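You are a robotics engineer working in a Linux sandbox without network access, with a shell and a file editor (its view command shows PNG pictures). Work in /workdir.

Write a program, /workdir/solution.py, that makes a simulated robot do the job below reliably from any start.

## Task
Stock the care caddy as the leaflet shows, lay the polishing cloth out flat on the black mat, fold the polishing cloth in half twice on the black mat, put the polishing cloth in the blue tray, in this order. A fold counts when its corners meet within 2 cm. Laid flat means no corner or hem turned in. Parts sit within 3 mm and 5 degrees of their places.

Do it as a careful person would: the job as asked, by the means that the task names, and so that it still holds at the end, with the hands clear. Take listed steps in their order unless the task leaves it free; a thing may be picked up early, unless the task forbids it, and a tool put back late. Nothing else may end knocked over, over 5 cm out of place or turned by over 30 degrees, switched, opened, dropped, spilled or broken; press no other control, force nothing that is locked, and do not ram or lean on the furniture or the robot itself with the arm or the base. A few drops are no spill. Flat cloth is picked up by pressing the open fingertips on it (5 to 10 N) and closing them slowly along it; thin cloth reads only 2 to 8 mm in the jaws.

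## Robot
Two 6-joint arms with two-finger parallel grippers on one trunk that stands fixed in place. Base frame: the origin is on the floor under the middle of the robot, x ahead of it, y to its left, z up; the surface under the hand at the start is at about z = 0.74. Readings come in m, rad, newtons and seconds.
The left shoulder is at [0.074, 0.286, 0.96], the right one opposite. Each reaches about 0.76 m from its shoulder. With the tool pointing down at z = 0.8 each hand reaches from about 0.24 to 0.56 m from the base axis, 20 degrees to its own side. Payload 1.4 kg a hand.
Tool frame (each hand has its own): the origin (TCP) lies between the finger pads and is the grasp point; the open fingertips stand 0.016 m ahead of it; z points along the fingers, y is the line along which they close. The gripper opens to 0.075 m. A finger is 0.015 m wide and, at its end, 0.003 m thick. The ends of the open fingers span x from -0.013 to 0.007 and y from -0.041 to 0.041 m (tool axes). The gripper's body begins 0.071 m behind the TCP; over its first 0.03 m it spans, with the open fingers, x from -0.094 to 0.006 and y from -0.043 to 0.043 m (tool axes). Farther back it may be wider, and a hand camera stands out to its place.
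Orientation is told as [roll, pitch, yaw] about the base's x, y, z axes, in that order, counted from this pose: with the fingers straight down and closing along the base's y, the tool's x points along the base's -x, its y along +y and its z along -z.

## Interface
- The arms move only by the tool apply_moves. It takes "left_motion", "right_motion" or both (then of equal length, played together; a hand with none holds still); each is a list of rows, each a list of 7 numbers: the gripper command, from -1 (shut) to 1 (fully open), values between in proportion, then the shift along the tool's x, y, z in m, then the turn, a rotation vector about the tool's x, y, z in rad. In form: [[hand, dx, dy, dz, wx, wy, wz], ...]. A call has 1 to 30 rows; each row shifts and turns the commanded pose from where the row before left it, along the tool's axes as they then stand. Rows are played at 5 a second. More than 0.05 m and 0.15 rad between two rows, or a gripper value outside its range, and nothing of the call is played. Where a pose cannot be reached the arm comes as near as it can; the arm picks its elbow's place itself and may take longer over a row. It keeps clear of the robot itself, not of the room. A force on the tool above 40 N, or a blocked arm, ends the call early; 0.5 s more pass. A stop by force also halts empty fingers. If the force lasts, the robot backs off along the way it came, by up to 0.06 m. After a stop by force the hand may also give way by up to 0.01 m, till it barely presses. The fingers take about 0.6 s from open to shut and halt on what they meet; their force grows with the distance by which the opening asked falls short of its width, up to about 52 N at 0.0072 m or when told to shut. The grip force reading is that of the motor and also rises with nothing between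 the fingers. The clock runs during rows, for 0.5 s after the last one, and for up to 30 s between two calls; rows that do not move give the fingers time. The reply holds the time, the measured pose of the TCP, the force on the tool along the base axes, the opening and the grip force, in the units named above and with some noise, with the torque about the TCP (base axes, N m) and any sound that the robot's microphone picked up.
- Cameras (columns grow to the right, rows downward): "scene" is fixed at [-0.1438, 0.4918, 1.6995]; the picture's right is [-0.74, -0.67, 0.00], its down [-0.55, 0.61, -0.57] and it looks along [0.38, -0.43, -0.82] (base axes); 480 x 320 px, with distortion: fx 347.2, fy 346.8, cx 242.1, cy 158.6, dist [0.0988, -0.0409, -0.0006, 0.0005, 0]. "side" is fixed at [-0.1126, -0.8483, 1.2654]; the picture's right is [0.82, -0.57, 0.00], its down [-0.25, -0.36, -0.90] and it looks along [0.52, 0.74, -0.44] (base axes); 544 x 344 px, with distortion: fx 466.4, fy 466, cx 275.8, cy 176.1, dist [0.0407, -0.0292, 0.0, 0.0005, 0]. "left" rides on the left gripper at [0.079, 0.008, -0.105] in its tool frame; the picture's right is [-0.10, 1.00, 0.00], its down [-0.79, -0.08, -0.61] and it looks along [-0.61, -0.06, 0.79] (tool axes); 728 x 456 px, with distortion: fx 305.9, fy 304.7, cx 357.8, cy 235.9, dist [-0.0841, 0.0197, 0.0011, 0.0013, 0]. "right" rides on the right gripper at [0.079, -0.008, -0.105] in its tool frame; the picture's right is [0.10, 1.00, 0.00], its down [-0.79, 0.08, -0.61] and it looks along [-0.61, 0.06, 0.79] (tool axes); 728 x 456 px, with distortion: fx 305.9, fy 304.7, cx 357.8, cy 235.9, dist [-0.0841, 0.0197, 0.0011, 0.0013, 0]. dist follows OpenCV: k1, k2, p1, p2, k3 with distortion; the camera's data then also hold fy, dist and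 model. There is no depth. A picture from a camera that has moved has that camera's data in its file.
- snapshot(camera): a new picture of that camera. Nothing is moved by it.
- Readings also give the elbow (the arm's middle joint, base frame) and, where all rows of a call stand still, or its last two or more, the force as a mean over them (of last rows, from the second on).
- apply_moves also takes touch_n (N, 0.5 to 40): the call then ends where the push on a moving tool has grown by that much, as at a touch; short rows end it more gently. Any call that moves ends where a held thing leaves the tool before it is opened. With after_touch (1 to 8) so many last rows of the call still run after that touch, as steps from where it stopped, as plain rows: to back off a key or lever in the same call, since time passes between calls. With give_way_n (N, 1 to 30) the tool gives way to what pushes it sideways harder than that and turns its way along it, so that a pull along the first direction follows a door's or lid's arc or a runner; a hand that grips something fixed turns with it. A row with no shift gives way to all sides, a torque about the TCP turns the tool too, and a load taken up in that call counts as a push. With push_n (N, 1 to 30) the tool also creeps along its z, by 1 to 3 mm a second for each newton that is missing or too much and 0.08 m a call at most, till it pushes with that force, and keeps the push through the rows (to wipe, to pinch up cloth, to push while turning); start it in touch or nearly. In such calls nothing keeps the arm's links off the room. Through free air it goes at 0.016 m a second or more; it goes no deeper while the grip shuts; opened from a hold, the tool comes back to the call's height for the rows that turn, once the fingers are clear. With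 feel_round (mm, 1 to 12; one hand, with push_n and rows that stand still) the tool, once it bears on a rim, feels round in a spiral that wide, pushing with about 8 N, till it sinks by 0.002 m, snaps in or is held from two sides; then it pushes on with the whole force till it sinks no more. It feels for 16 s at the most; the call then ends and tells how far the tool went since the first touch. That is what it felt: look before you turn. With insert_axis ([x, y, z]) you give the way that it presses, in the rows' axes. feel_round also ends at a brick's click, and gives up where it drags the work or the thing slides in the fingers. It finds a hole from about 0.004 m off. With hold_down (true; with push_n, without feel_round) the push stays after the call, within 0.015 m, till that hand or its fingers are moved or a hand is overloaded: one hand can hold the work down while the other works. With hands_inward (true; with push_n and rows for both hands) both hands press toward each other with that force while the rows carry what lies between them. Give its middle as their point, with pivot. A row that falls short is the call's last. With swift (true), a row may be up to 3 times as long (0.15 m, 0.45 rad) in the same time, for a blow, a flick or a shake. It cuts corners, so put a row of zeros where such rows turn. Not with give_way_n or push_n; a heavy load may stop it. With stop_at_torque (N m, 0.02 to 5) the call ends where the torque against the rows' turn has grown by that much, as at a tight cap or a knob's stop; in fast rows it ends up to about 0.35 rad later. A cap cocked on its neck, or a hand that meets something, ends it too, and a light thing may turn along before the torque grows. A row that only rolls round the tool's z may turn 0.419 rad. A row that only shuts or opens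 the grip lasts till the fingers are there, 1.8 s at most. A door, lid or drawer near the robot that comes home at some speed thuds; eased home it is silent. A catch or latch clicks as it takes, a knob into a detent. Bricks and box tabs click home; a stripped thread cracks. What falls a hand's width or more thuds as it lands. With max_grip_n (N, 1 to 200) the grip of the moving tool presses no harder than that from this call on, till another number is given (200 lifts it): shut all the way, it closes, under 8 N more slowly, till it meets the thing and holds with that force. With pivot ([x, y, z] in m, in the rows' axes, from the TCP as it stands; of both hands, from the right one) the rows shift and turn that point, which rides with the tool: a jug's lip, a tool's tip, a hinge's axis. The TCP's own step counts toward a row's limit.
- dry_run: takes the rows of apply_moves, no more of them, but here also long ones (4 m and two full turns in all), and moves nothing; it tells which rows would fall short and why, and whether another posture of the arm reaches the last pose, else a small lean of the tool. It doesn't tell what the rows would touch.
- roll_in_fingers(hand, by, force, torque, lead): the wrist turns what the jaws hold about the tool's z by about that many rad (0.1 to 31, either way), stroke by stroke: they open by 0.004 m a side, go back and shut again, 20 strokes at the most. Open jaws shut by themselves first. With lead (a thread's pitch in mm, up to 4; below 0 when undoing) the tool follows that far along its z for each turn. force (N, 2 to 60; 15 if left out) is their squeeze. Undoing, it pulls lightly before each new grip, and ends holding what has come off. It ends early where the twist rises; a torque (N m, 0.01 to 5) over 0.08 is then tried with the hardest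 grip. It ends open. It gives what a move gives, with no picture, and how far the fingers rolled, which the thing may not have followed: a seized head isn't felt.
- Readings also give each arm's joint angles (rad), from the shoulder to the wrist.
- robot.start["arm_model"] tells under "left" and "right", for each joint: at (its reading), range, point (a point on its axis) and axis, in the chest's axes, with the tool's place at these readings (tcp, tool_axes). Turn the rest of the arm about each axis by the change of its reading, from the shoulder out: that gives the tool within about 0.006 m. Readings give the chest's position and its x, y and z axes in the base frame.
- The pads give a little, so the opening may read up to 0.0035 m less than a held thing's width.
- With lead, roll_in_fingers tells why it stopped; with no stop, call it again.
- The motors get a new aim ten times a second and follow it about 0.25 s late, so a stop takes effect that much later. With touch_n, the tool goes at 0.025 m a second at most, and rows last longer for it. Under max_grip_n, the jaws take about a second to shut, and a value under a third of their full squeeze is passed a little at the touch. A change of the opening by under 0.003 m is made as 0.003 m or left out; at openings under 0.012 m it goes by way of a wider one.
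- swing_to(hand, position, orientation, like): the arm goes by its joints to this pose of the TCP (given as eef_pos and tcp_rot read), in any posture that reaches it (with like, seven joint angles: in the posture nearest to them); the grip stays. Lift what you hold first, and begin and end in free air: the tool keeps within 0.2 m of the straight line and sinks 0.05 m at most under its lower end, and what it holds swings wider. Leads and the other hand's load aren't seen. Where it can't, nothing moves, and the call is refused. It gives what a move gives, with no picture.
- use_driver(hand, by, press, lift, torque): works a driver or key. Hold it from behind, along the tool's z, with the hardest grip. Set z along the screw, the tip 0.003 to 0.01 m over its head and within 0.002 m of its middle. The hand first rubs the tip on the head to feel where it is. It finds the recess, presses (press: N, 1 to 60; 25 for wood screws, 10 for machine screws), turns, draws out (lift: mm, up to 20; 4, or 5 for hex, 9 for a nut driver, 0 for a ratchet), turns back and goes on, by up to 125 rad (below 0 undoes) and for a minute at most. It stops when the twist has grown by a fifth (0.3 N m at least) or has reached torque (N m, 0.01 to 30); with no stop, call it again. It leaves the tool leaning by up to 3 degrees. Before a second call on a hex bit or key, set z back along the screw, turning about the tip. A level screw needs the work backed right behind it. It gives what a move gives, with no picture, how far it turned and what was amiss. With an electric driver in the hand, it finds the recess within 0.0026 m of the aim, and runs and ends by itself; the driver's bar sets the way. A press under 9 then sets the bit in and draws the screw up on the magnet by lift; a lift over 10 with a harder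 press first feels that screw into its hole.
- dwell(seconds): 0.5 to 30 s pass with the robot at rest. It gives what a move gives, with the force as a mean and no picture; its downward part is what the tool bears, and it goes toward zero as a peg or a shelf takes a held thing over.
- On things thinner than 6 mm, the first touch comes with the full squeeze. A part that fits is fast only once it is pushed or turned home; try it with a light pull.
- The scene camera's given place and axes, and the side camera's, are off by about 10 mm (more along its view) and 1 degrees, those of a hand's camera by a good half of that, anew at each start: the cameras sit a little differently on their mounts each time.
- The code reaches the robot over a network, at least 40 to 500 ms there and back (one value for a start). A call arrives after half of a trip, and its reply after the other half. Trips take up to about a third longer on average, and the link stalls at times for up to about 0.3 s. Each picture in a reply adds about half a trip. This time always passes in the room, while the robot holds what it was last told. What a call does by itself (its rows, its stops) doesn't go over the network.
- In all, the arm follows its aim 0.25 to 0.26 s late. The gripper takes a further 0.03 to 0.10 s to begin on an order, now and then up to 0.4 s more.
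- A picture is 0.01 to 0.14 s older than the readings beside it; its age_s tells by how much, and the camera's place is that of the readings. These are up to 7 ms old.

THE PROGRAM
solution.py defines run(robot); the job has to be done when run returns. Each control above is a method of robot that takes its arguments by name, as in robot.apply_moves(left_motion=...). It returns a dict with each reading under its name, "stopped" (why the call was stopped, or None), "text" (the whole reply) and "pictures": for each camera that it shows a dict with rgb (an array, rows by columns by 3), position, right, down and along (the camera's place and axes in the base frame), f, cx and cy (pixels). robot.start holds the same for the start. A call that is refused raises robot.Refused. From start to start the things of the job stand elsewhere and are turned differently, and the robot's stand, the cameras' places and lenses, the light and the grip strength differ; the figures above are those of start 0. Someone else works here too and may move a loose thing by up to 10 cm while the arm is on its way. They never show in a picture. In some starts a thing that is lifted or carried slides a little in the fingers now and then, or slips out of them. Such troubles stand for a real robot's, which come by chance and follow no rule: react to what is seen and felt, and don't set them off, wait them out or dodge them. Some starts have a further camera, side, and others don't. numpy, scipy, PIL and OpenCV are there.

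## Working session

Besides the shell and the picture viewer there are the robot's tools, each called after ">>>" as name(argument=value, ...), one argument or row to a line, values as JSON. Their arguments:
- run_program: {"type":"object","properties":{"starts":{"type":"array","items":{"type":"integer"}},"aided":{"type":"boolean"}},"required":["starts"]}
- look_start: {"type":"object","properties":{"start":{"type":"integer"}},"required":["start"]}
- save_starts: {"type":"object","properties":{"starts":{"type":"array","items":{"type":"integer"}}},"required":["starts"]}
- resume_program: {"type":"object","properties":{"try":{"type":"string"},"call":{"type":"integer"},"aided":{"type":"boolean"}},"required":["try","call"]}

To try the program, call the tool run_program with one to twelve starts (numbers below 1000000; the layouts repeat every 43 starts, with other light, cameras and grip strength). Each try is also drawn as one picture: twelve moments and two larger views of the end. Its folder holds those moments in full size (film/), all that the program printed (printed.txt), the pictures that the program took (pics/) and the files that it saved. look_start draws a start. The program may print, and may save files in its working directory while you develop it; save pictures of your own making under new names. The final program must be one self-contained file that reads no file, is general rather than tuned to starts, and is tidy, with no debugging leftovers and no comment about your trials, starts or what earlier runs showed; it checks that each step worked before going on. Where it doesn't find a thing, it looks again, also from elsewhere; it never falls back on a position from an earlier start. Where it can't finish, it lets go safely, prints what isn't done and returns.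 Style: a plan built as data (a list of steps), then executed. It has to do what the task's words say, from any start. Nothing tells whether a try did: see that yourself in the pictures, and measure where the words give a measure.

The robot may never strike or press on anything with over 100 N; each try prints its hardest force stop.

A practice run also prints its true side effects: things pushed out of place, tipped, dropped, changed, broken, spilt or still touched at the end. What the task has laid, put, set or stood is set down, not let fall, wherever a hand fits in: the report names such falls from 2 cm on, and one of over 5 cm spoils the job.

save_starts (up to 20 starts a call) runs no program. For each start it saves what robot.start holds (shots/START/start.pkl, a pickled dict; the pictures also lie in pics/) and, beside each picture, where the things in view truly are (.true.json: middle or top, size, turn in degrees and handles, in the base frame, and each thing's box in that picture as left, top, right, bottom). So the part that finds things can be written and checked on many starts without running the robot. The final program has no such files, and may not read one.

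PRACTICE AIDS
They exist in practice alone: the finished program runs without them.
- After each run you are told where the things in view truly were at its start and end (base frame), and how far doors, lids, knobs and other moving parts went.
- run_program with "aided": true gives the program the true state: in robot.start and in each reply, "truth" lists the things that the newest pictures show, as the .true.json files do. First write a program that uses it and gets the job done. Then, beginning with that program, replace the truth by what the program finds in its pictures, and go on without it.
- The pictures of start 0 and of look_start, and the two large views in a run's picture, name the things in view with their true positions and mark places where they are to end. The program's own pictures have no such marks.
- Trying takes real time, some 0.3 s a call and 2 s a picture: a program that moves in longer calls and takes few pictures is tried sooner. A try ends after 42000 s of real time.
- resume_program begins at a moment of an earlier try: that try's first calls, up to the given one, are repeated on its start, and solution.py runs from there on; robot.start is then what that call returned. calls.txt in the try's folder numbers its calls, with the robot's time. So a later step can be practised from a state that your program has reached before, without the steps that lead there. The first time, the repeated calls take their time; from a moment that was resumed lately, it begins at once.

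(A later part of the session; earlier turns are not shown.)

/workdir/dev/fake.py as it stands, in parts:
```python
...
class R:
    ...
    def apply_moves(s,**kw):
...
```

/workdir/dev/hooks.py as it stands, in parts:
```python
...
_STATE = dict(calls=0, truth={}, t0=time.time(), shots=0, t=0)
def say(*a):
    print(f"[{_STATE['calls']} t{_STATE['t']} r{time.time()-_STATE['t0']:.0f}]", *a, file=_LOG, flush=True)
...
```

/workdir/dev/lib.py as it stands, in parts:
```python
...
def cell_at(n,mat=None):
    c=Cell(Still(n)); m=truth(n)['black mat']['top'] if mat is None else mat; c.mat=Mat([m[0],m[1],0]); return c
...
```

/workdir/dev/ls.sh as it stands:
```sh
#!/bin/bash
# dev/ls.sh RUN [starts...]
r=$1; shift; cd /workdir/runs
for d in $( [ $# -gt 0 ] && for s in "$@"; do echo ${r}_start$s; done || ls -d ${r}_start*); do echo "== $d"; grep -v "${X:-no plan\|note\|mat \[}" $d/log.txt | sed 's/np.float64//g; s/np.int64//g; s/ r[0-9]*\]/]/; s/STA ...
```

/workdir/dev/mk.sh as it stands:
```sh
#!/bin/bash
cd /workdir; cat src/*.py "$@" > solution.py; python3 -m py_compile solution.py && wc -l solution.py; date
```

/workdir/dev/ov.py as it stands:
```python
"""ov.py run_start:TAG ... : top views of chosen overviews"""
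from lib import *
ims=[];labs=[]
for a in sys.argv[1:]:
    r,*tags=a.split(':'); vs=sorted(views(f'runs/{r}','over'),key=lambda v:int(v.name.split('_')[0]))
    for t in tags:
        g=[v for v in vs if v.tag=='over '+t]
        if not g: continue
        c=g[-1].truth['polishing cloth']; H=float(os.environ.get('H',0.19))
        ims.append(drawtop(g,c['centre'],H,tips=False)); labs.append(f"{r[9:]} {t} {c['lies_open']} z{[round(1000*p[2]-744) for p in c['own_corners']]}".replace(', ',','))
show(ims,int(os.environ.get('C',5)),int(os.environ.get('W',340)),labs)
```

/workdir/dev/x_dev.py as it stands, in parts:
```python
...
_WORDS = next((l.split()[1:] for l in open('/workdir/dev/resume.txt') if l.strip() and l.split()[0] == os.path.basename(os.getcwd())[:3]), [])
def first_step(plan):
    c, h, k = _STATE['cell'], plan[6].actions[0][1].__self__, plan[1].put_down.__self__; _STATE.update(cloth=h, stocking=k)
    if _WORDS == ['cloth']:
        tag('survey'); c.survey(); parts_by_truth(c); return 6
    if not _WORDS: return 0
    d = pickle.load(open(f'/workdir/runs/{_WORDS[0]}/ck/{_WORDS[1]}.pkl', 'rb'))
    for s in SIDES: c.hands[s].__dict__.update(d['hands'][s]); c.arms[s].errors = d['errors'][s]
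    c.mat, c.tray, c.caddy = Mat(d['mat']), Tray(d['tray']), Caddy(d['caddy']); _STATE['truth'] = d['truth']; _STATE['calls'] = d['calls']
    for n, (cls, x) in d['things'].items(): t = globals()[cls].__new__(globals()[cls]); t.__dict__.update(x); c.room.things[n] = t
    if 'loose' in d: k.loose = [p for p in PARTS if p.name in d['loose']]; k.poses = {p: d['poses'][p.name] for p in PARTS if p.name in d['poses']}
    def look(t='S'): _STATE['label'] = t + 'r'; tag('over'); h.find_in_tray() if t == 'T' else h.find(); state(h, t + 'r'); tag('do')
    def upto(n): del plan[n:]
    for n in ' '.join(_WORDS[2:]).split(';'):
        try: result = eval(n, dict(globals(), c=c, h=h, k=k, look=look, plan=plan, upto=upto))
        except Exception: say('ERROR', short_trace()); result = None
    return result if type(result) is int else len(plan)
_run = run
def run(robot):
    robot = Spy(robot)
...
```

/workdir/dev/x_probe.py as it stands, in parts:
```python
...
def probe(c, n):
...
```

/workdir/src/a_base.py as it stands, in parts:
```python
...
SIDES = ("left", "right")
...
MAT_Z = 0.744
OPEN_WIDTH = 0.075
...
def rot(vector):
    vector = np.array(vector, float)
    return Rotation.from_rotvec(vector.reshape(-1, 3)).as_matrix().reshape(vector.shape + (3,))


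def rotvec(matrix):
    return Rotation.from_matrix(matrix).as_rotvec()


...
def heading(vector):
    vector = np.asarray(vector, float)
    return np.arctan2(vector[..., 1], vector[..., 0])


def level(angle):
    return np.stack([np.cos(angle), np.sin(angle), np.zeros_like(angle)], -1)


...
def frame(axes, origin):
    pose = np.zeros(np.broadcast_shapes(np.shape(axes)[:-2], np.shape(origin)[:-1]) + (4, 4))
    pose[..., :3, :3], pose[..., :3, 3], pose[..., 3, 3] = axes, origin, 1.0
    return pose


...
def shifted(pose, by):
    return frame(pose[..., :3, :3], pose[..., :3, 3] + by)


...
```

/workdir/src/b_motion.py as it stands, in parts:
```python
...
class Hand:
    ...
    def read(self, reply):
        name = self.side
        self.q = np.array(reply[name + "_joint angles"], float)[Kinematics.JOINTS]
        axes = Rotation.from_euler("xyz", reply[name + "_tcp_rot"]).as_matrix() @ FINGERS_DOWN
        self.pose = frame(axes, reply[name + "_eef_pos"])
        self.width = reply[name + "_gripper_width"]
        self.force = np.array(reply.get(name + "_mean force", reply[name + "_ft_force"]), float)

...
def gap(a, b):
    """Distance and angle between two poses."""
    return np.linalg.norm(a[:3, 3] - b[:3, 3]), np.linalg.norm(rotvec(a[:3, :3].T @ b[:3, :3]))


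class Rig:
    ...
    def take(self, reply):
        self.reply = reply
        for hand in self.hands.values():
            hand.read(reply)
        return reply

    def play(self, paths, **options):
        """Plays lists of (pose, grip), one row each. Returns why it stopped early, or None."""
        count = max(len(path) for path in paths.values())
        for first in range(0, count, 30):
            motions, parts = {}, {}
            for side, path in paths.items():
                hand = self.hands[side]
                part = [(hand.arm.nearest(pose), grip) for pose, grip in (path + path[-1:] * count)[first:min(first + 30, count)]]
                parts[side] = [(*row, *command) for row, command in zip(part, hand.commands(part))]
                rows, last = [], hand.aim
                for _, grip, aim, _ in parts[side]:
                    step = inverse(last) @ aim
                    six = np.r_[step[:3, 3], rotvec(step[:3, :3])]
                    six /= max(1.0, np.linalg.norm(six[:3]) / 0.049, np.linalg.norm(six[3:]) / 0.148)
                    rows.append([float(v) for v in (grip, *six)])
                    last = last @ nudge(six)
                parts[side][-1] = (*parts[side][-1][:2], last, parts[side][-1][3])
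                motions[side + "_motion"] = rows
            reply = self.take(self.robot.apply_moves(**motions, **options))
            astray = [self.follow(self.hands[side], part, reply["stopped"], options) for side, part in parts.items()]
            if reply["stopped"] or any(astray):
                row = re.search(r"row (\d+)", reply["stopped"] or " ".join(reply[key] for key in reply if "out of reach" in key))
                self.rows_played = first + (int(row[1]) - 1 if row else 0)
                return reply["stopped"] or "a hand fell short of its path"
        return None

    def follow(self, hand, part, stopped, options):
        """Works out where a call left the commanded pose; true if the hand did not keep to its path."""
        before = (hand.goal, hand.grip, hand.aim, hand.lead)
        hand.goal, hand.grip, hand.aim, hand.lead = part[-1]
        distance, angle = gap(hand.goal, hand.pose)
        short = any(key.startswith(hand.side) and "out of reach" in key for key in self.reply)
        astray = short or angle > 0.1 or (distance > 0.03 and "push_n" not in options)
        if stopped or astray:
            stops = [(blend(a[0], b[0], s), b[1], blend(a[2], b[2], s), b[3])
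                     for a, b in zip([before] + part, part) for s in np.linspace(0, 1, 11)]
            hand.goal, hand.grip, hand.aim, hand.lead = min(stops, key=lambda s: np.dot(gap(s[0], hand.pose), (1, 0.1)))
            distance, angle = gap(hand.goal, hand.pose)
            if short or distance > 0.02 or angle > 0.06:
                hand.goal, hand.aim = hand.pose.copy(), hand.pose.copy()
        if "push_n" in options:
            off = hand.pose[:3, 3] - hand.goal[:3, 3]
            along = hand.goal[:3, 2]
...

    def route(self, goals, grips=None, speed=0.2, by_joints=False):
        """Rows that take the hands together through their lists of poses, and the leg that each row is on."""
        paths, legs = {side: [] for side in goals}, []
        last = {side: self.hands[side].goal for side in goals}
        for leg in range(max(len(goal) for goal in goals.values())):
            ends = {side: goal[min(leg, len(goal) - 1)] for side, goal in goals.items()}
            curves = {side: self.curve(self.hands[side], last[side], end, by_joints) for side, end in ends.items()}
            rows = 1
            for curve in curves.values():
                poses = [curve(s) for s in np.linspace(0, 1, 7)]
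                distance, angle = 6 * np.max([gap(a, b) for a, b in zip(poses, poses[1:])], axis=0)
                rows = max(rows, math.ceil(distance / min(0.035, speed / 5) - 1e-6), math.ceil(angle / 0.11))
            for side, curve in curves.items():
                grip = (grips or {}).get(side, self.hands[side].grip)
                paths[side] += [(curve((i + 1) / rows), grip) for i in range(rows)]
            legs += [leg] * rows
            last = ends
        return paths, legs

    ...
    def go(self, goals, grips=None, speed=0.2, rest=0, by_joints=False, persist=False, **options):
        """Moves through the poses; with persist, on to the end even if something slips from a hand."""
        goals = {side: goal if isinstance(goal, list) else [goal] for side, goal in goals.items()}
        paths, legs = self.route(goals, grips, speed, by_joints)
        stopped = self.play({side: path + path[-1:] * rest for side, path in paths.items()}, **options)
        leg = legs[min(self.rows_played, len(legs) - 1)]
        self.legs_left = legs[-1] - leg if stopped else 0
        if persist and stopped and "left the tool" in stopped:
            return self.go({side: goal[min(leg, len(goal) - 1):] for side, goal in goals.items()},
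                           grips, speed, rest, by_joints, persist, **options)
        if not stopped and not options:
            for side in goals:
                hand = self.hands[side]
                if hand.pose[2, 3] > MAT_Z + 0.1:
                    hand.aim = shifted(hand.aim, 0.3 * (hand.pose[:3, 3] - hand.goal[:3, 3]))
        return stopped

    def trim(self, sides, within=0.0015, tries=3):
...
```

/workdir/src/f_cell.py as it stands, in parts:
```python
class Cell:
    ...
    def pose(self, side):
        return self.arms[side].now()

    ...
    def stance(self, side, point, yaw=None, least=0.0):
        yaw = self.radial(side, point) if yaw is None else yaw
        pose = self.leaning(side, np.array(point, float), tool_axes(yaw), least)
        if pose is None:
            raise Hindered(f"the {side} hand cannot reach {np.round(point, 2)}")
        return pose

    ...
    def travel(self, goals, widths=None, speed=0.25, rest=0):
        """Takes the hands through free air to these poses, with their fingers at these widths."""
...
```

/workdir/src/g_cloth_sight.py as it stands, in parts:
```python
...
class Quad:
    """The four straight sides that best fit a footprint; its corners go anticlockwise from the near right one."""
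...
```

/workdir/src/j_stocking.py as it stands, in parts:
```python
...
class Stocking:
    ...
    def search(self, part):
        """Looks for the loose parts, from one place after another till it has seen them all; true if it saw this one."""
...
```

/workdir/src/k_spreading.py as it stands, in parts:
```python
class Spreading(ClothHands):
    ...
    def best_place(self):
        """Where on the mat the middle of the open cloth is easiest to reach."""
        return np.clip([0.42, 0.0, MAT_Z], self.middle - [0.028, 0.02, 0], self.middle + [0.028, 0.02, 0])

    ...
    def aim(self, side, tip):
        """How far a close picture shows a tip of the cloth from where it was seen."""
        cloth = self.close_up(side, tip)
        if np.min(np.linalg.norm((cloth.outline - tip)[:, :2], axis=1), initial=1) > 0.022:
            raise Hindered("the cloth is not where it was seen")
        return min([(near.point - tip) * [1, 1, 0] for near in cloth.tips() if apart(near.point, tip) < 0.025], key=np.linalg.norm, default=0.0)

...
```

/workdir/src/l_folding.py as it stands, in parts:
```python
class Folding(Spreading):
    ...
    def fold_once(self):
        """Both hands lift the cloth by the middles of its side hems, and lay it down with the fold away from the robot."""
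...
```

```bash
cd /workdir && python3 - <<'EOF'
p='src/b_motion.py'; s=open(p).read()
a=s.index("            reply = self.take(self.robot.apply_moves(**motions, **options))"); b=s.index("    def route(self, goals")
s=s[:a]+'''            reply = self.take(self.robot.apply_moves(**motions, **options))
            why = reply["stopped"] or " ".join(reply[key] for key in reply if "out of reach" in key)
            row = re.search(r"row (\\d+)", why)
            played = int(row[1]) - 1 if row else min(29, count - first - 1)
            astray = [self.follow(self.hands[side], part[min(played, len(part) - 1)], options) for side, part in parts.items()]
            if why or any(astray):
                self.rows_played = first + played
                return why or "a hand fell short of its path"
        return None

    def follow(self, hand, row, options):
        """Works out where a call that ended in this row left the commanded pose; true if the hand is far off it."""
        hand.goal, hand.grip, hand.aim, hand.lead = row
        distance, angle = gap(hand.goal, hand.pose)
        astray = angle > 0.1 or (distance > 0.03 and "push_n" not in options)
        if astray or self.reply["stopped"] or any(key.startswith(hand.side) and "out of reach" in key for key in self.reply):
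            hand.goal, hand.aim, hand.lead = hand.pose.copy(), hand.pose.copy(), np.zeros(6)
        elif "push_n" in options:
            along = hand.goal[:3, 2]
            off = along * (along @ (hand.pose[:3, 3] - hand.goal[:3, 3]))
            hand.goal, hand.aim = shifted(hand.goal, off), shifted(hand.aim, off + 0.002 * along)
        return astray

'''+s[b:]
s=s.replace('''                if hand.pose[2, 3] > MAT_Z + 0.1:
                    hand.aim = shifted(hand.aim, 0.3 * (hand.pose[:3, 3] - hand.goal[:3, 3]))
''','''                if hand.pose[2, 3] > MAT_Z + 0.1:
                    turn = rot(0.2 * rotvec(hand.pose[:3, :3] @ hand.goal[:3, :3].T))
                    hand.aim = frame(turn @ hand.aim[:3, :3], hand.aim[:3, 3] + 0.3 * (hand.pose[:3, 3] - hand.goal[:3, 3]))
''')
open(p,'w').write(s)
p='dev/hooks.py'; s=open(p).read()
s=s.replace("            return r\n        return call","            if name == 'dry_run' and 'short' in r['text']: print(_STATE['calls'], 'DRY', {k: v for k, v in odd.items()}, file=_CALLS, flush=True)\n            return r\n        return call")
open(p,'w').write(s)
p='dev/x_dev.py'; s=open(p).read()
s=s.replace("    for s in SIDES: c.hands[s].__dict__.update(d['hands'][s]); c.arms[s].errors = d['errors'][s]\n","    for s in SIDES: 'probe' in _WORDS[2] or c.hands[s].__dict__.update(d['hands'][s]); c.arms[s].errors = d['errors'][s]\n")
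s=s.replace("_run = run\n",'''def probe(h, places):
    c = h.cell; x, y, _ = h.middle
    c.travel({side: c.stance(side, [max(x - 0.06, 0.27), y + hand.sign * 0.21, 1.06], -hand.sign * 0.9) for side, hand in h.hands.items()}, dict.fromkeys(SIDES, OPEN_WIDTH), rest=1)
    class Done(Exception): pass
    def stop(poses, *a): raise Done(str({s: (round(math.degrees(heading(p[:3, 1]))) - 90, round(math.degrees(math.acos(-p[2, 2])))) for s, p in poses.items()}))
    h.hover = stop
    for dx, dy, yaw in places:
        q = h.quad = Quad.__new__(Quad); q.yaw = math.radians(yaw); q.middle = h.best_place() + [dx, dy, 0.003]
        q.corners = q.middle + 0.2 * level(q.yaw + np.radians([-135, -45, 45, 135]))
        try: h.fold_once()
        except Done as e: say('ok', dx, dy, yaw, e)
        except Hindered as e: say('no', dx, dy, yaw)
_run = run
''')
open(p,'w').write(s)
EOF
grep -n "feel_round\|touch_n\|legs_left\|rows_played" src/*.py | cut -c1-150
cat > dev/resume.txt <<'EOF'
066 065_start0 259 probe(h,[(-.006,-.002,-2),(0,0,0),(.01,0,0),(0,0,3)])
EOF
dev/mk.sh dev/hooks.py dev/x_dev.py
```

```text
src/b_motion.py:65:        self.rows_played = self.legs_left = 0
src/b_motion.py:97:                self.rows_played = first + played
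src/b_motion.py:146:        leg = legs[min(self.rows_played, len(legs) - 1)]
src/b_motion.py:147:        self.legs_left = legs[-1] - leg if stopped else 0
src/h_cloth_hands.py:191:        while self.cell.move(ways, speed=speed, persist=True) and self.cell.rig.legs_left:
src/h_cloth_hands.py:192:            ways = {side: way[-self.cell.rig.legs_left:] for side, way in ways.items()}
2799 solution.py
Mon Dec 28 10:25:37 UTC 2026
```

>>> run_program(
  starts=[0],
  aided=true,
)

```text
start 0: the program ran to its end; ended at 9 s after 25 calls; force stops 0; side effects: none; picture: runs/066_start0/film.png
truly, at the start (base frame, m): floor oil bottle middle [0.245, -0.443, 0.79], turned -50.0 degrees; beeswax jar middle [0.261, -0.24, 0.76], turned -5.0 degrees; felt buffer middle [0.305, -0.36, 0.764], turned 150.0 degrees; light stain pot middle [0.306, -0.436, 0.763], turned -168.0 degrees; dark stain pot middle [0.224, -0.334, 0.763], turned -3.0 degrees; polishing cloth middle [0.533, 0.367, 0.763], its own corners [[0.502, 0.348, 0.741], [0.568, 0.28, 0.741], [0.49, 0.31, 0.763], [0.569, 0.472, 0.741]], 20% lying open; black mat top [0.353, 0.03, 0.744], turned -90.0 degrees; tray top [0.276, 0.393, 0.744], turned -92.0 degrees; care caddy middle [0.423, -0.295, 0.753], turned -90.0 degrees; leaflet middle [0.667, -0.212, 0.873], turned -90.0 degrees; blue tray middle [0.276, 0.393, 0.75], turned -92.0 degrees; yellow plug middle [0.33, -0.58, 0.747], turned -90.0 degrees
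truly, at the end (base frame, m): floor oil bottle middle [0.245, -0.443, 0.79], turned -50.0 degrees; beeswax jar middle [0.261, -0.24, 0.76], turned -5.0 degrees; felt buffer middle [0.305, -0.36, 0.764], turned 150.0 degrees; light stain pot middle [0.306, -0.436, 0.763], turned -168.0 degrees; dark stain pot middle [0.224, -0.334, 0.763], turned -3.0 degrees; polishing cloth middle [0.533, 0.367, 0.763], its own corners [[0.502, 0.348, 0.741], [0.568, 0.28, 0.741], [0.49, 0.31, 0.763], [0.569, 0.472, 0.741]], 20% lying open; black mat top [0.353, 0.03, 0.744], turned -90.0 degrees; tray top [0.276, 0.393, 0.744], turned -92.0 degrees; blue tray middle [0.276, 0.393, 0.75], turned -92.0 degrees; care caddy middle [0.423, -0.295, 0.753], turned -90.0 degrees; leaflet middle [0.667, -0.212, 0.873], turned -90.0 degrees
```

```bash
cd /workdir; dev/ls.sh 066; grep DRY runs/066_start0/calls.log | cut -c1-420 | head -14
```

```text
== 066_start0
[266] no -0.006 -0.002 -2
[272] no 0 0 0
[278] no 0.01 0 0
[284] ok 0 0 3 {'left': (-57, 0), 'right': (-267, 0)}
[284] END
261 DRY {'left hand would fall short': 'row 2, 7, 8, 9 (row 2: the arm would meet the other arm; short by 0.058 m and 0.454 rad; another posture of the arm reaches the last pose)', 'right hand would fall short': 'row 8, 9, 10 (row 8: the arm would meet the other arm; short by 0.017 m and 0.0 rad; another posture of the arm reaches the last pose)'}
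262 DRY {'left hand would fall short': 'row 2, 7, 8, 9 (row 2: the arm would meet the other arm; short by 0.061 m and 0.471 rad; another posture of the arm reaches the last pose)', 'right hand would fall short': 'row 8, 9 (row 8: the arm would meet the other arm; short by 0.017 m and 0.0 rad; another posture of the arm reaches the last pose)'}
263 DRY {'left hand would fall short': 'row 2 (row 2: the arm would meet the other arm; short by 0.015 m and 0.087 rad; another posture of the arm reaches the last pose)'}
264 DRY {'left hand would fall short': 'row 2, 7 (row 2: the arm would meet the other arm; short by 0.05 m and 0.401 rad; another posture of the arm reaches the last pose)'}
265 DRY {'left hand would fall short': 'row 2, 7, 8, 9 (row 2: the arm would meet the other arm; short by 0.075 m and 0.733 rad; another posture of the arm reaches the last pose)', 'right hand would fall short': 'row 9, 10 (row 9: the arm would meet the other arm; short by 0.017 m and 0.0 rad; another posture of the arm reaches the last pose)'}
266 DRY {'left hand would fall short': 'row 2, 7, 8 (row 2: the arm would meet the other arm; short by 0.036 m and 0.209 rad; another posture of the arm reaches the last pose)', 'right hand would fall short': 'row 8 (row 8: the arm would meet the other arm; short by 0.018 m and 0.0 rad; another posture of the arm reaches the last pose)'}
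267 DRY {'left hand would fall short': 'row 2, 7, 8 (row 2: the arm would meet the other arm; short by 0.068 m and 0.524 rad; another posture of the arm reaches the last pose)', 'right hand would fall short': 'row 9 (row 9: the arm would meet the other arm; short by 0.024 m and 0.0 rad; another posture of the arm reaches the last pose)'}
268 DRY {'left hand would fall short': 'row 2 (row 2: the arm would meet the other arm; short by 0.038 m and 0.209 rad; another posture of the arm reaches the last pose)', 'right hand would fall short': 'row 2 (row 2: the arm would meet the other arm; short by 0.033 m and 0.244 rad; another posture of the arm reaches the last pose)'}
269 DRY {'left hand would fall short': 'row 2, 7, 8, 9 (row 2: the arm would meet the other arm; short by 0.069 m and 0.524 rad; another posture of the arm reaches the last pose)', 'right hand would fall short': 'row 9 (row 9: the arm would meet the other arm; short by 0.019 m and 0.0 rad; another posture of the arm reaches the last pose)'}
270 DRY {'left hand would fall short': 'row 2, 7 (row 2: the arm would meet the other arm; short by 0.063 m and 0.471 rad; another posture of the arm reaches the last pose)', 'right hand would fall short': 'row 2 (row 2: the arm would meet the other arm; short by 0.056 m and 0.524 rad; another posture of the arm reaches the last pose)'}
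271 DRY {'left hand would fall short': 'row 2, 3, 7, 8, 9, 10 (row 2: the arm would meet the other arm; short by 0.082 m and 0.785 rad; another posture of the arm reaches the last pose)', 'right hand would fall short': 'row 9, 10 (row 9: the arm would meet the other arm; short by 0.018 m and 0.0 rad; another posture of the arm reaches the last pose)'}
272 DRY {'left hand would fall short': 'row 2, 7, 8, 9 (row 2: the arm would meet the other arm; short by 0.045 m and 0.262 rad; another posture of the arm reaches the last pose)', 'right hand would fall short': 'row 8 (row 8: the arm would meet the other arm; short by 0.018 m and 0.0 rad; another posture of the arm reaches the last pose)'}
273 DRY {'left hand would fall short': 'row 2, 7, 8, 9 (row 2: the arm would meet the other arm; short by 0.064 m and 0.506 rad; another posture of the arm reaches the last pose)', 'right hand would fall short': 'row 8, 9, 10 (row 8: the arm would meet the other arm; short by 0.017 m and 0.0 rad; another posture of the arm reaches the last pose)'}
274 DRY {'left hand would fall short': 'row 2, 7, 8 (row 2: the arm would meet the other arm; short by 0.064 m and 0.506 rad; another posture of the arm reaches the last pose)', 'right hand would fall short': 'row 8 (row 8: the arm would meet the other arm; short by 0.018 m and 0.0 rad; another posture of the arm reaches the last pose)'}
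```

```bash
cd /workdir && for d in runs/055_start*; do echo "$(basename $d) $(grep -h 'mat \[' $d/log.txt | cut -d']' -f2 | cut -c1-30) $(grep -h ' team ' $d/log.txt | sed 's/np.float64//g' | cut -d']' -f2) $(grep -h 'STATE F1' $d/log.txt | cut -d']' -f2- | cut -c10-150)"; done; diff bak_src_055/h_cloth_hands.py src/h_cloth_hands.py | grep -n -A3 -B3 closer; cat > /tmp/t.py <<'EOF'
import sys; sys.path.insert(0,'/workdir/dev')
from lib import *
c=cell_at(0); print(c.hands['left'].arm.range, c.hands['left'].arm.points, c.hands['left'].arm.wrist)
EOF
./py /tmp/t.py; grep DRY runs/066_start0/calls.log | tail -8 | cut -c1-300
```

```text
055_start0  mat [ 0.343  0.029 -0.02     team [((1.0), -74), ((0.11), -269)  open 0.51 area 0.0430 sides [149,292,144,291] miss [3,4,4,6] fill 0.978 yaw 1 off [8,1] MEET {21:2,30:1}
055_start1  mat [ 0.459 -0.023 -0.011  
055_start10  mat [ 0.447 -0.124 -0.007    team [((0.09), -89), ((0.14), -269)  open 0.5 area 0.0426 sides [146,291,146,290] miss [5,2,3,5] fill 0.970 yaw -2 off [-16,3] MEET {21:0,30:6}
055_start11  mat [0.407 0.08  0.008    team [((0.12), -89), ((0.1), -269)  open 0.93 area 0.0775 sides [249,290,284,290] miss [1,0,7,7] fill 0.927 yaw -3 off [1,-19] MEET {}
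055_start13  mat [ 0.504 -0.019 -0.007    team [((0.11), -89), ((0.12), -269)  open 0.9 area 0.0741 sides [239,284,280,288] miss [4,-1,10,12] fill 0.906 yaw -2 off [4,-12] MEET {}
055_start16  mat [ 0.406 -0.011  0.025    team [((0.11), -89), ((1.0), 76)  open 0.52 area 0.0425 sides [144,292,147,289] miss [5,4,4,3] fill 0.990 yaw 1 off [-40,-2] MEET {10:2,32:3}
055_start2  mat [0.348 0.132 0.016  
055_start23  mat [ 0.344 -0.123 -0.009  
055_start31  mat [ 0.498  0.074 -0.014    team [((0.13), -90), ((0.11), -270)  open 0.5 area 0.0421 sides [144,292,143,289] miss [1,3,3,6] fill 0.984 yaw -3 off [-28,-4] MEET {10:7,32:5}
055_start5  mat [ 0.366 -0.066  0.012    team [((0.1), -88), ((0.12), -268)  open 0.52 area 0.0431 sides [152,289,140,298] miss [12,0,2,5] fill 0.938 yaw 4 off [-22,-3] MEET {10:25,32:25}
055_start8  mat [ 0.455 -0.073 -0.01     team [((0.1), -89), ((0.13), -269)  open 0.52 area 0.0428 sides [152,287,139,295] miss [10,1,0,5] fill 0.922 yaw -2 off [-22,0] MEET {10:31,32:13}
055_start9  mat [ 0.4   -0.12   0.003    team [((0.09), -90), ((0.14), -270)  open 0.5 area 0.0434 sides [146,294,149,289] miss [2,4,4,3] fill 0.991 yaw -0 off [-48,-1] MEET {21:3,30:6}
49-140c149,150
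50-<             if self.cell.can({track.side: track.poses for track in team}, width):
51----
52:>             closer = {track.side: [0, -0.015 * self.hands[track.side].sign * (len(team) - 1), 0] for track in team}
53:>             if self.cell.can({track.side: [shifted(track.poses[0], closer[track.side])] + track.poses for track in team}, width):
54-150,157c160,176
55-<     def press(self, poses, forces):
56-<         """Sets the fingertips down at these poses, and leans on them with about these forces."""
[[-2.5831  3.0194]
 [-1.5359  2.0595]
 [ 0.5     3.0543]
 [-1.5359  1.5359]
 [ 0.0349  3.1067]
 [-2.0595  2.0595]] [[ 0.0602  0.3     0.9191]
 [ 0.0801  0.3     0.96  ]
 [ 0.0802  0.3     1.224 ]
 [ 0.0202  0.3     1.4691]
 [-0.0193  0.2999  1.543 ]
 [ 0.0202  0.2646  1.5431]] [-0.044  -0.0001 -0.1663]
276 DRY {'left hand would fall short': 'row 2, 7, 8, 9, 10 (row 2: the arm would meet the other arm; short by 0.078 m and 0.75 rad; another posture of the arm reaches the last pose)', 'right hand would fall short': 'row 9, 10 (row 9: the arm would meet the other arm; short by 0.018 m and 0.0 rad; an
277 DRY {'left hand would fall short': 'row 2, 7, 8 (row 2: the arm would meet the other arm; short by 0.058 m and 0.436 rad; another posture of the arm reaches the last pose)', 'right hand would fall short': 'row 2 (row 2: the arm would meet the other arm; short by 0.056 m and 0.524 rad; another po
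278 DRY {'left hand would fall short': 'row 2, 7, 8 (row 2: the arm would meet the other arm; short by 0.04 m and 0.244 rad; another posture of the arm reaches the last pose)', 'right hand would fall short': 'row 8, 9 (row 8: the arm would meet the other arm; short by 0.017 m and 0.0 rad; another po
279 DRY {'left hand would fall short': 'row 7, 8 (row 7: the arm would meet the other arm; short by 0.073 m and 0.035 rad; another posture of the arm reaches the last pose)', 'right hand would fall short': 'row 2, 8 (row 2: the arm would meet the other arm; short by 0.083 m and 0.663 rad; another po
280 DRY {'left hand would fall short': 'row 2 (row 2: the arm would meet the other arm; short by 0.068 m and 0.367 rad; another posture of the arm reaches the last pose)'}
281 DRY {'left hand would fall short': 'row 9, 10 (row 9: the arm would meet the other arm; short by 0.015 m and 0.0 rad; another posture of the arm reaches the last pose)', 'right hand would fall short': 'row 2, 7, 8, 9 (row 2: the arm would meet the other arm; short by 0.064 m and 0.384 rad; anoth
282 DRY {'left hand would fall short': 'row 2, 7 (row 2: the arm would meet the other arm; short by 0.087 m and 0.611 rad; another posture of the arm reaches the last pose)'}
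283 DRY {'left hand would fall short': 'row 8 (row 8: the arm would meet the other arm; short by 0.03 m and 0.0 rad; another posture of the arm reaches the last pose)', 'right hand would fall short': 'row 2, 7, 8 (row 2: the arm would meet the other arm; short by 0.082 m and 0.646 rad; another postu
```

```bash
cd /workdir && C=4 W=400 ./py dev/ov.py 065_start0:Sr:S1:S3:S6:F15 064_start8:S29:F34:G35; awk '$1>=336 && $1<=349' runs/065_start0/calls.log | cut -c1-170; awk '$1>=268 && $1<=279' runs/064_start8/calls.log | cut -c1-170
```

```text
338 415.8 go l tips [369,126,7] aim [-4,7,96] F [-0.9,0.5,-0.4] w 45.0 | r tips [362,-118,6] aim [-2,-1,97] F [0.6,0.2,0.6] w 45.0 |
339 416.6 trim l tips [367,131,7] aim [-3,-4,-6] F [1.7,-1.6,0.7] w 45.0 | r tips [365,-116,11] aim [-8,-3,-11] F [0.1,-0.1,-0.4] w 45.0 |
340 417.4 trim l tips [370,126,11] aim [-6,7,-3] F [0.1,0.8,-0.1] w 45.0 | r tips [362,-117,7] aim [5,5,10] F [-0.2,0.2,3.0] w 45.0 |
341 418.2 trim l tips [370,129,8] aim [0,-6,2] F [1.0,-1.5,-0.9] w 45.0 | r tips [363,-117,11] aim [-3,1,-2] F [-0.6,0.0,0.5] w 45.0 |
342 419.4 go l tips [368,130,5] aim [0,0,5] F [-0.6,-0.7,5.0] w 45.0 | r tips [363,-117,5] aim [4,2,9] F [-0.0,0.2,4.1] w 45.0 |
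343 420.4 go l tips [368,130,5] aim [-4,2,-10] F [-0.5,-1.2,6.4] w 45.0 | r tips [363,-117,5] aim [-4,-4,-10] F [0.9,0.9,6.6] w 45.0 |
344 423.2 pinch l tips [370,130,5] aim [-5,2,-15] F [-0.3,-0.6,8.0] w 2.4 | r tips [364,-117,5] aim [-5,-4,-17] F [-0.2,0.4,7.2] w 2.1 |
345 424.3 go l tips [369,130,28] aim [-5,2,-39] F [-0.2,-0.5,-0.7] w 2.4 | r tips [362,-116,29] aim [-3,-5,-42] F [-0.7,0.0,-0.1] w 2.1 |
346 430.8 go l tips [425,132,8] aim [-53,-6,27] F [-1.7,0.2,0.7] w 2.4 | r tips [424,-115,13] aim [-58,0,22] F [-1.5,-1.5,2.6] w 2.1 |
347 432.4 let_go l tips [438,144,6] aim [-15,-10,-4] F [-1.8,-0.5,0.5] w 45.3 | r tips [440,-116,8] aim [-16,-3,-6] F [-1.0,-0.3,-0.2] w 44.7 |
348 433.6 go l tips [464,144,11] aim [-26,1,-9] F [-0.9,1.2,0.4] w 45.3 | r tips [466,-117,14] aim [-24,-3,-12] F [-1.0,-1.4,0.7] w 44.7 |
349 434.6 go l tips [465,146,68] aim [-2,-1,-60] F [0.7,0.6,-0.5] w 45.3 | r tips [466,-115,72] aim [1,-5,-65] F [-1.4,-0.8,-0.3] w 44.7 |
269 325.8 go l tips [451,48,10] aim [0,2,98] F [-1.0,-0.2,0.6] w 44.9 | r tips [437,-200,9] aim [-2,-1,94] F [0.3,0.9,0.7] w 44.4 |
270 326.6 trim l tips [451,48,8] aim [-4,0,-5] F [-0.9,0.9,0.8] w 44.9 | r tips [437,-200,9] aim [-5,1,-6] F [-0.1,0.1,1.1] w 44.4 |
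271 327.8 go l tips [451,48,5] aim [-5,0,-3] F [-0.5,0.2,5.4] w 44.9 | r tips [436,-200,4] aim [-5,1,-1] F [-0.8,0.2,5.5] w 44.4 |
272 328.8 go l tips [451,48,5] aim [-5,0,-12] F [-0.5,0.3,5.1] w 44.9 | r tips [436,-200,4] aim [-5,0,-10] F [-0.7,-0.3,5.4] w 44.4 |
273 331.4 pinch l tips [451,46,6] aim [-5,2,-16] F [-0.3,0.1,5.7] w 2.1 | r tips [437,-199,4] aim [-6,0,-13] F [-0.8,-0.0,5.2] w 2.3 |
274 332.4 go l tips [450,46,23] aim [-4,2,-34] F [-0.3,-0.5,-1.2] w 2.1 | r tips [439,-197,28] aim [-8,-2,-37] F [-0.3,1.1,-0.4] w 2.3 |
275 339.0 go l tips [446,70,15] aim [5,-26,22] F [-3.1,1.3,1.2] w 2.1 | r tips [448,-177,14] aim [-8,-19,22] F [-1.7,-0.1,0.6] w 2.3 |
276 339.8 go l tips [453,70,9] aim [-8,6,1] F [-2.5,1.2,2.1] w 2.1 | r tips [456,-177,8] aim [-9,-5,2] F [-1.9,-0.9,3.3] w 2.3 |
277 341.4 let_go l tips [471,81,6] aim [-18,-5,-4] F [-2.7,0.1,1.3] w 44.6 | r tips [476,-180,7] aim [-19,-1,-5] F [-1.0,-0.7,0.3] w 44.4 |
278 342.6 go l tips [496,81,11] aim [-26,4,-9] F [-2.9,1.1,0.9] w 44.4 | r tips [501,-181,10] aim [-24,-2,-8] F [-3.2,-0.6,1.0] w 44.4 |
279 343.8 go l tips [500,77,68] aim [-5,7,-61] F [1.3,-0.3,-0.2] w 44.4 | r tips [501,-180,66] aim [-1,-3,-58] F [-0.9,-0.6,-0.5] w 44.4 |
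```

View /workdir/view/a.png

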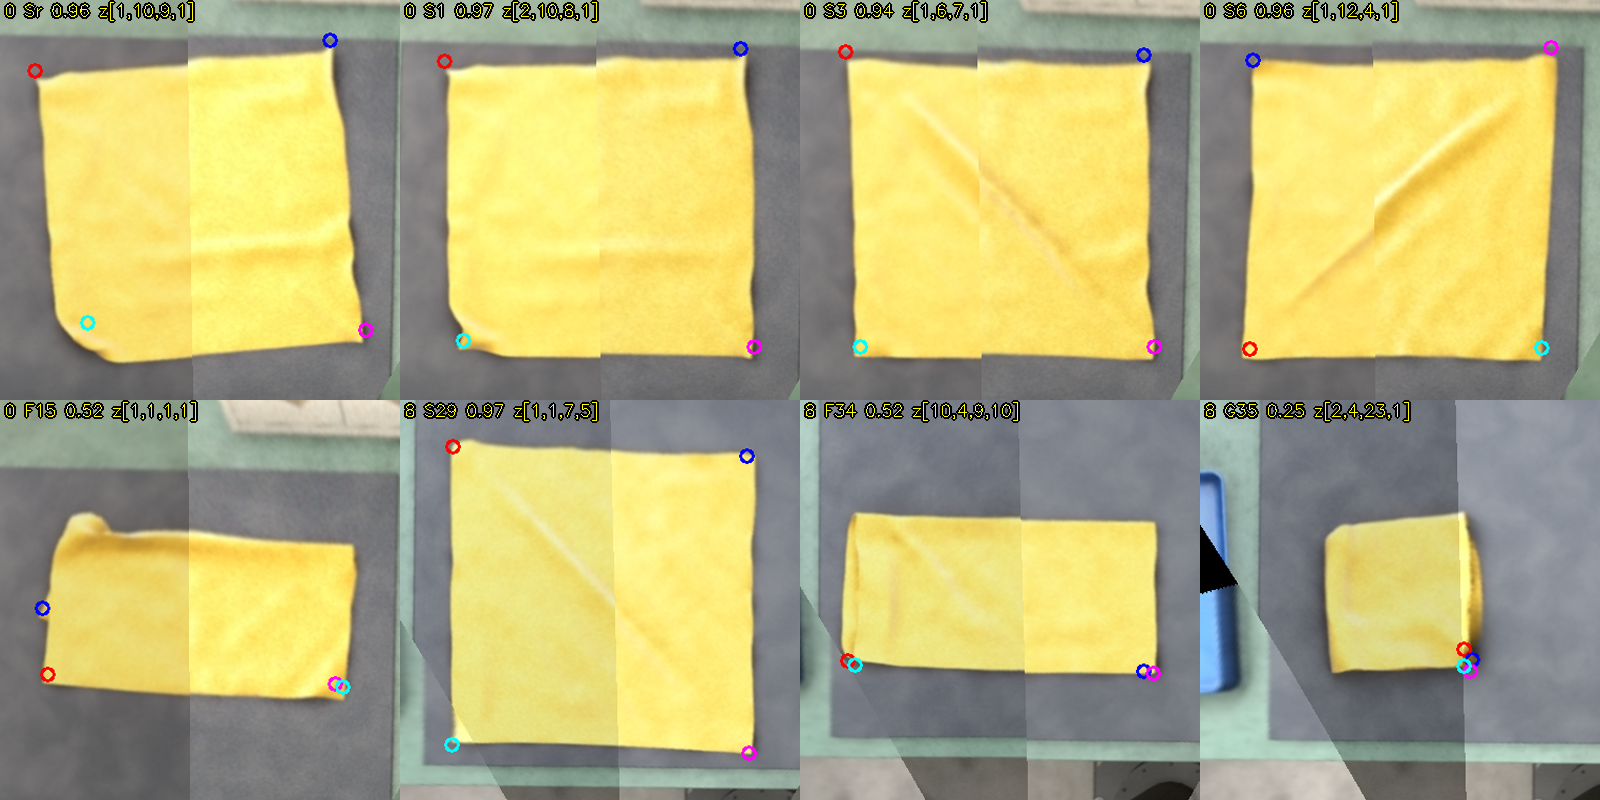

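```bash
cd /workdir && cat dev/x_iron.py; grep -l "def iron\|'iron" runs/*/solution.py | head; for f in $(grep -l "def iron\|'iron" runs/*/solution.py | head -2); do cut -c1-200 $(dirname $f)/log.txt | tail -30; done
```

```text
def press(c, s, pose, W, force):
    hand = c.hands[s]; c.travel({s: c.above(s, pose, 0.04)}, {s: W}, rest=1); f0 = hand.force[2]; c.move({s: [raised(pose, 0.018), pose]}, speed=0.12, rest=1)
    for _ in range(3):
        if abs(force - hand.force[2]) < 1.5: break
        c.shift({s: -UP*np.clip((force - hand.force[2]) / 500, -0.012, 0.016)}, rest=2)
    say('pressed', f0, hand.force, c.tips(s))
def at_corner(c, h, i, depth, closing_along=True):
    k = corners(); inw = unit((k[(i+2) % 4] - k[i])*[1, 1, 0]); s = 'left' if k[i, 1] > h.middle[1] else 'right'
    p = at_height(k[i] + depth*inw, MAT_Z); _, yaw, lean = h.options(s, Grasp(p, inw), heading(inw) + math.pi/2*closing_along)[0]
    c.travel({other_side(s): c.home(other_side(s))}); say('corner', i, s, math.degrees(yaw), math.degrees(lean), math.degrees(heading(inw)))
    return s, inw, with_tips_at(p, tool_axes(yaw, lean))
def done(c, s, t):
    c.move({s: c.above(s, c.pose(s), 0.06)}, persist=True); shot(c, s, t)
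def tap(c, h, i, depth=0.008, force=10):
    s, inw, pose = at_corner(c, h, i, depth); press(c, s, pose, 0.0, force); shot(c, s, 'down'); c.rig.robot.dwell(seconds=1.5); done(c, s, 'tap')
def unpinch(c, h, i, depth=0.04, force=6, tilt=0.0, W=0.06):
    s, inw, pose = at_corner(c, h, i, depth); pose = with_tips_at(tips_of(pose), rot(tilt*np.cross(UP, inw)) @ pose[:3, :3])
    press(c, s, pose, 0.0, force); shot(c, s, 'down'); hand = c.hands[s]; y = pose[:3, 1]*np.sign(pose[:3, 1] @ -inw)
    c.rig.play({s: [(shifted(hand.goal, w/2*y), grip_for(w)) for w in np.linspace(0.008, W, 7)]}); shot(c, s, 'open'); done(c, s, 'unpinch')
def wipe(c, h, i, depth=0.05, force=3, W=0.0):
    s, inw, pose = at_corner(c, h, i, depth, False); o = other_side(s); k = corners(); p = at_height(k[(i+2) % 4] - 0.1*inw, MAT_Z)
    _, yaw, lean = h.options(o, Grasp(p, X), 0.0)[0]; press(c, o, with_tips_at(p, tool_axes(yaw, lean)), 0.04, 12)
    press(c, s, pose, W, force); shot(c, s, 'down'); c.shift({s: -(depth+0.015)*inw}, speed=0.05); shot(c, s, 'out'); done(c, s, 'wipe'); c.move({o: c.above(o, c.pose(o), 0.06)})
VAR = dict(I1=lambda c, h, n: [tap(c, h, 0), tap(c, h, 1, 0.02), unpinch(c, h, 3)],
           I2=lambda c, h, n: [unpinch(c, h, 0), unpinch(c, h, 1, tilt=0.06)],
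           I3=lambda c, h, n: [wipe(c, h, 0), wipe(c, h, 1, W=0.015)],
           J1=lambda c, h, n: [unpinch(c, h, 1, 0.03, tilt=0.05), unpinch(c, h, 0, 0.03, tilt=0.05)],
           J2=lambda c, h, n: [wipe(c, h, 1, 0.04)])
```

```bash
cd /workdir && X="no plan\|note\|mat \[" dev/ls.sh 055 | grep -E "==|act|S[0-9]+ |F1|F2" | sed 's/area [0-9.]* //; s/fill [0-9.]* //; s/off \[[^]]*\] //; s/yaw [-0-9]* //' | cut -c1-150 | awk '/act/{a=$0; sub(/^\[[0-9]*\] */,"",a); next} {print $0 "  <" a ">"; a=""}' | grep -v "^\[[0-9]*\] S[0-9]* open 0\.[0-6]" | cut -c1-190 | head -120
```

```text
== 055_start0  <>
[66] S1 open 0.75   <act hang 0.07 ['-', '-', 0.24]>
[118] S3 open 0.96 sides [277,285,280,288] miss [0,4,5,28] true [7,-5,-6,48] z [9,10,1,1]  <act hang 0.6 ['2', '3', 0.24]>
[145] S4 open 0.95 sides [285,283,279,280] miss [2,6,7,20] true [9,-4,-5,49] z [8,10,1,1]  <act untuck ((3),)>
[175] S5 open 0.98 sides [281,285,280,284] miss [1,-1,3,20] true [10,-10,-8,46] z [7,6,1,1]  <act tauten ()>
[189] S6 open 0.99 sides [283,285,284,288] miss [1,-1,1,22] true [10,-8,-10,48] z [7,6,1,1]  <act turn_out ((3),)>
[217] S7 open 0.94 sides [278,282,270,286] miss [3,-1,5,20] true [11,-8,-7,46] z [5,5,6,1]  <act hang 0.85 ['1', '0', 0.24]>
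[245] S8 open 0.97 sides [284,288,278,279] miss [3,2,10,3] true [12,-7,-3,7] z [5,6,6,1]  <act untuck ((3),)>
[265] F1 open 0.51 sides [149,292,144,291] miss [3,4,4,6] MEET {21:2,30:1}  <>
[279] HINDERED F2 the cloth is not where it was seen  <>
[282] F2 open 0.45 sides [191,128,170,339] miss [42,-38,-25,32] MEET {21:2,30:2}  <>
== 055_start1  <>
[54] S1 open 0.77   <act hang 0.5 ['-', '0', 0.24]>
[84] S2 open 0.81   <act hang 0.68 ['-', '3', 0.24]>
[105] S3 open 0.78   <act hang 0.12 ['-', '-', 0.24]>
[135] S4 open 0.71   <act hang 0.66 ['-', '0', 0.24]>
[157] S5 open 0.79   <act hang 0.65 ['-', '1', 0.24]>
[183] S6 open 0.79   <act hang 0.44 ['-', '0', 0.24]>
[206] S7 open 0.85   <act hang 0.55 ['-', '1', 0.24]>
== 055_start10  <act hang 0.52 ['-', '0', 0.24]>
[61] S1 open 0.85 sides [277,286,225,282] miss [10,9,5,-5] true [15,4,-3,37] z [1,1,1,7]  <act hang 0.07 ['-', '3', 0.24]>
[83] S2 open 0.94 sides [277,276,276,287] miss [5,3,-3,4] true [11,-3,-8,5] z [3,2,8,8]  <act hang 0.65 ['1', '0', 0.24]>
[102] F1 open 0.5 sides [146,291,146,290] miss [5,2,3,5] MEET {21:0,30:6}  <>
[116] HINDERED F2 the cloth is not where it was seen  <>
[119] F2 open 0.43 sides [145,199,164,274] miss [8,-1,-18,24] MEET {21:1,30:7}  <>
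== 055_start11  <>
[58] S1 open 0.7   <act hang 0.29 ['-', '1', 0.3]>
[90] S2 open 0.9 sides [265,300,282,246] miss [3,13,9,11] true [14,13,4,6] z [3,11,2,1]  <act hang 0.74 ['0', '1', 0.24]>
[121] S3 open 0.91 sides [271,298,282,247] miss [9,9,5,1] true [14,10,6,-5] z [1,3,1,1]  <act tauten ()>
[150] S4 open 0.91 sides [281,290,277,247] miss [11,10,-1,0] true [16,14,1,-5] z [1,3,1,1]  <act tauten ()>
[181] S5 open 0.92 sides [276,286,283,260] miss [22,7,-2,3] true [19,11,-1,-2] z [10,3,1,1]  <act untuck ((0),)>
[197] S6 open 0.94 sides [279,287,281,269] miss [21,4,-1,0] true [13,8,1,-4] z [-3,2,1,1]  <act turn_out ((0),)>
[221] HINDERED S7 the cloth did not come up in the fingers  <act hang 0.72 ['1', '2', 0.24]>
[227] S7 open 0.94 sides [279,287,281,269] miss [20,4,-1,1] true [13,8,1,-4] z [-3,2,1,1]  <>
[260] S8 open 0.93 sides [274,294,281,251] miss [9,9,2,1] true [1,11,2,-5] z [-3,1,1,1]  <act untuck ((0),)>
[291] S9 open 0.99 sides [284,289,284,284] miss [1,2,3,2] true [-3,6,4,-2] z [1,3,1,1]  <act tauten ()>
[301] HINDERED F1 the cloth did not come up in the fingers  <>
[306] F1 open 0.93 sides [249,290,284,290] miss [1,0,7,7] MEET {}  <>
== 055_start13  <>
[41] HINDERED S0 the cloth did not come up in the fingers  <act drape 0.04 ['1']>
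[142] S4 open 0.97 sides [277,284,284,287] miss [4,0,7,15] true [1,-1,14,12] z [11,2,18,19]  <act hang 0.64 ['1', '2', 0.24]>
[169] S5 open 0.99 sides [283,283,283,285] miss [4,0,5,7] true [2,-1,12,4] z [10,2,18,16]  <act untuck ((3),)>
[179] HINDERED F1 the cloth did not come up in the fingers  <>
[184] F1 open 0.9 sides [239,284,280,288] miss [4,-1,10,12] MEET {}  <>
== 055_start16  <>
[39] HINDERED S0 the cloth did not come up in the fingers  <act drape 0.04 ['-']>
[118] S3 open 0.94 sides [280,272,274,283] miss [8,1,-4,6] true [-3,-5,3,7] z [1,1,5,1]  <act hang 0.5 ['0', '3', 0.24]>
[148] S4 open 1.0 sides [286,288,286,283] miss [1,2,-1,0] true [-9,-3,9,1] z [1,1,6,1]  <act tauten ()>
[167] F1 open 0.52 sides [144,292,147,289] miss [5,4,4,3] MEET {10:2,32:3}  <>
[197] F2 open 0.26 sides [145,139,143,145] miss [4,7,0,3] MEET {10:5,20:8,21:3,30:8,31:11,32:12}  <>
== 055_start2  <>
[37] HINDERED S0 the cloth did not come up in the fingers  <act drape 0.05 ['-']>
[106] S3 open 0.84   <act hang 0.42 ['1', '2', 0.24]>
== 055_start23  <act hang 0.11 ['1', '2', 0.24]>
== 055_start31  <act hang 0.52 ['3', '0', 0.24]>
[91] S2 open 0.87   <act hang 0.44 ['0', '-', 0.24]>
[125] S3 open 0.83   <act hang 0.54 ['3', '0', 0.24]>
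[148] S4 open 0.96 sides [279,286,277,279] miss [-6,4,3,4] true [2,4,-6,3] z [9,1,3,1]  <act hang 0.65 ['2', '1', 0.24]>
[168] F1 open 0.5 sides [144,292,143,289] miss [1,3,3,6] MEET {10:7,32:5}  <>
[182] HINDERED F2 the cloth is not where it was seen  <>
[185] F2 open 0.42 sides [168,141,161,279] miss [23,-22,-22,19] MEET {10:6,32:4}  <>
== 055_start5  <>
[77] S2 open 0.86 sides [260,248,274,298] miss [6,0,2,28] true [-7,7,16,31] z [5,10,7,16]  <act hang 0.44 ['3', '0', 0.24]>
[109] S3 open 0.97 sides [275,278,276,280] miss [-2,1,-1,3] true [-14,0,11,7] z [5,2,12,17]  <act tauten ()>
[140] S4 open 0.98 sides [278,278,277,283] miss [0,0,-1,3] true [-15,4,8,6] z [4,2,9,17]  <act tauten ()>
[159] F1 open 0.52 sides [152,289,140,298] miss [12,0,2,5] MEET {10:25,32:25}  <>
[190] F2 open 0.26 sides [147,130,146,156] miss [6,4,6,8] MEET {10:36,20:2,21:35,30:2,31:39,32:5}  <>
== 055_start8  <>
[103] S3 open 0.95 sides [279,282,272,284] miss [7,15,4,-6] true [7,30,2,-3] z [16,11,1,11]  <act hang 0.49 ['0', '3', 0.24]>
[131] S4 open 0.96 sides [275,282,282,280] miss [7,11,7,-4] true [8,26,4,-6] z [16,12,1,8]  <act untuck ((1),)>
[162] S5 open 0.95 sides [276,281,279,275] miss [2,11,0,-7] true [3,27,-2,-7] z [17,12,1,7]  <act tauten ()>
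[176] S6 open 0.96 sides [279,281,285,285] miss [4,10,1,0] true [4,23,-2,-2] z [17,14,1,5]  <act turn_out ((1),)>
[208] S7 open 0.9 sides [260,262,272,292] miss [12,3,4,5] true [10,24,-2,0] z [15,9,6,4]  <act hang 0.67 ['1', '2', 0.24]>
[238] S8 open 0.91 sides [268,278,277,267] miss [0,8,4,-10] true [1,24,0,-9] z [15,10,4,8]  <act tauten ()>
[266] S9 open 0.96 sides [280,285,281,278] miss [4,10,2,-6] true [3,23,1,-8] z [12,11,5,5]  <act tauten ()>
[285] F1 open 0.52 sides [152,287,139,295] miss [10,1,0,5] MEET {10:31,32:13}  <>
[299] HINDERED F2 the cloth is not where it was seen  <>
[302] F2 open 0.46 sides [197,128,158,317] miss [51,-31,-27,14] MEET {10:38,32:13}  <>
== 055_start9  <>
[81] S2 open 0.92 sides [271,280,275,276] miss [9,-1,-2,3] true [7,2,-3,5] z [14,18,10,6]  <act hang 0.58 ['0', '1', 0.24]>
[110] S3 open 0.95 sides [273,287,280,271] miss [3,3,7,-1] true [0,4,-6,3] z [12,16,3,6]  <act tauten ()>
[141] S4 open 0.99 sides [282,290,281,277] miss [0,3,3,-1] true [0,3,-4,0] z [10,12,4,5]  <act tauten ()>
[158] F1 open 0.5 sides [146,294,149,289] miss [2,4,4,3] MEET {21:3,30:6}  <>
[174] HINDERED F2 the cloth is not where it was seen  <>
[177] F2 open 0.42 sides [156,158,165,269] miss [13,-15,-19,20] MEET {21:3,30:5}  <>
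```

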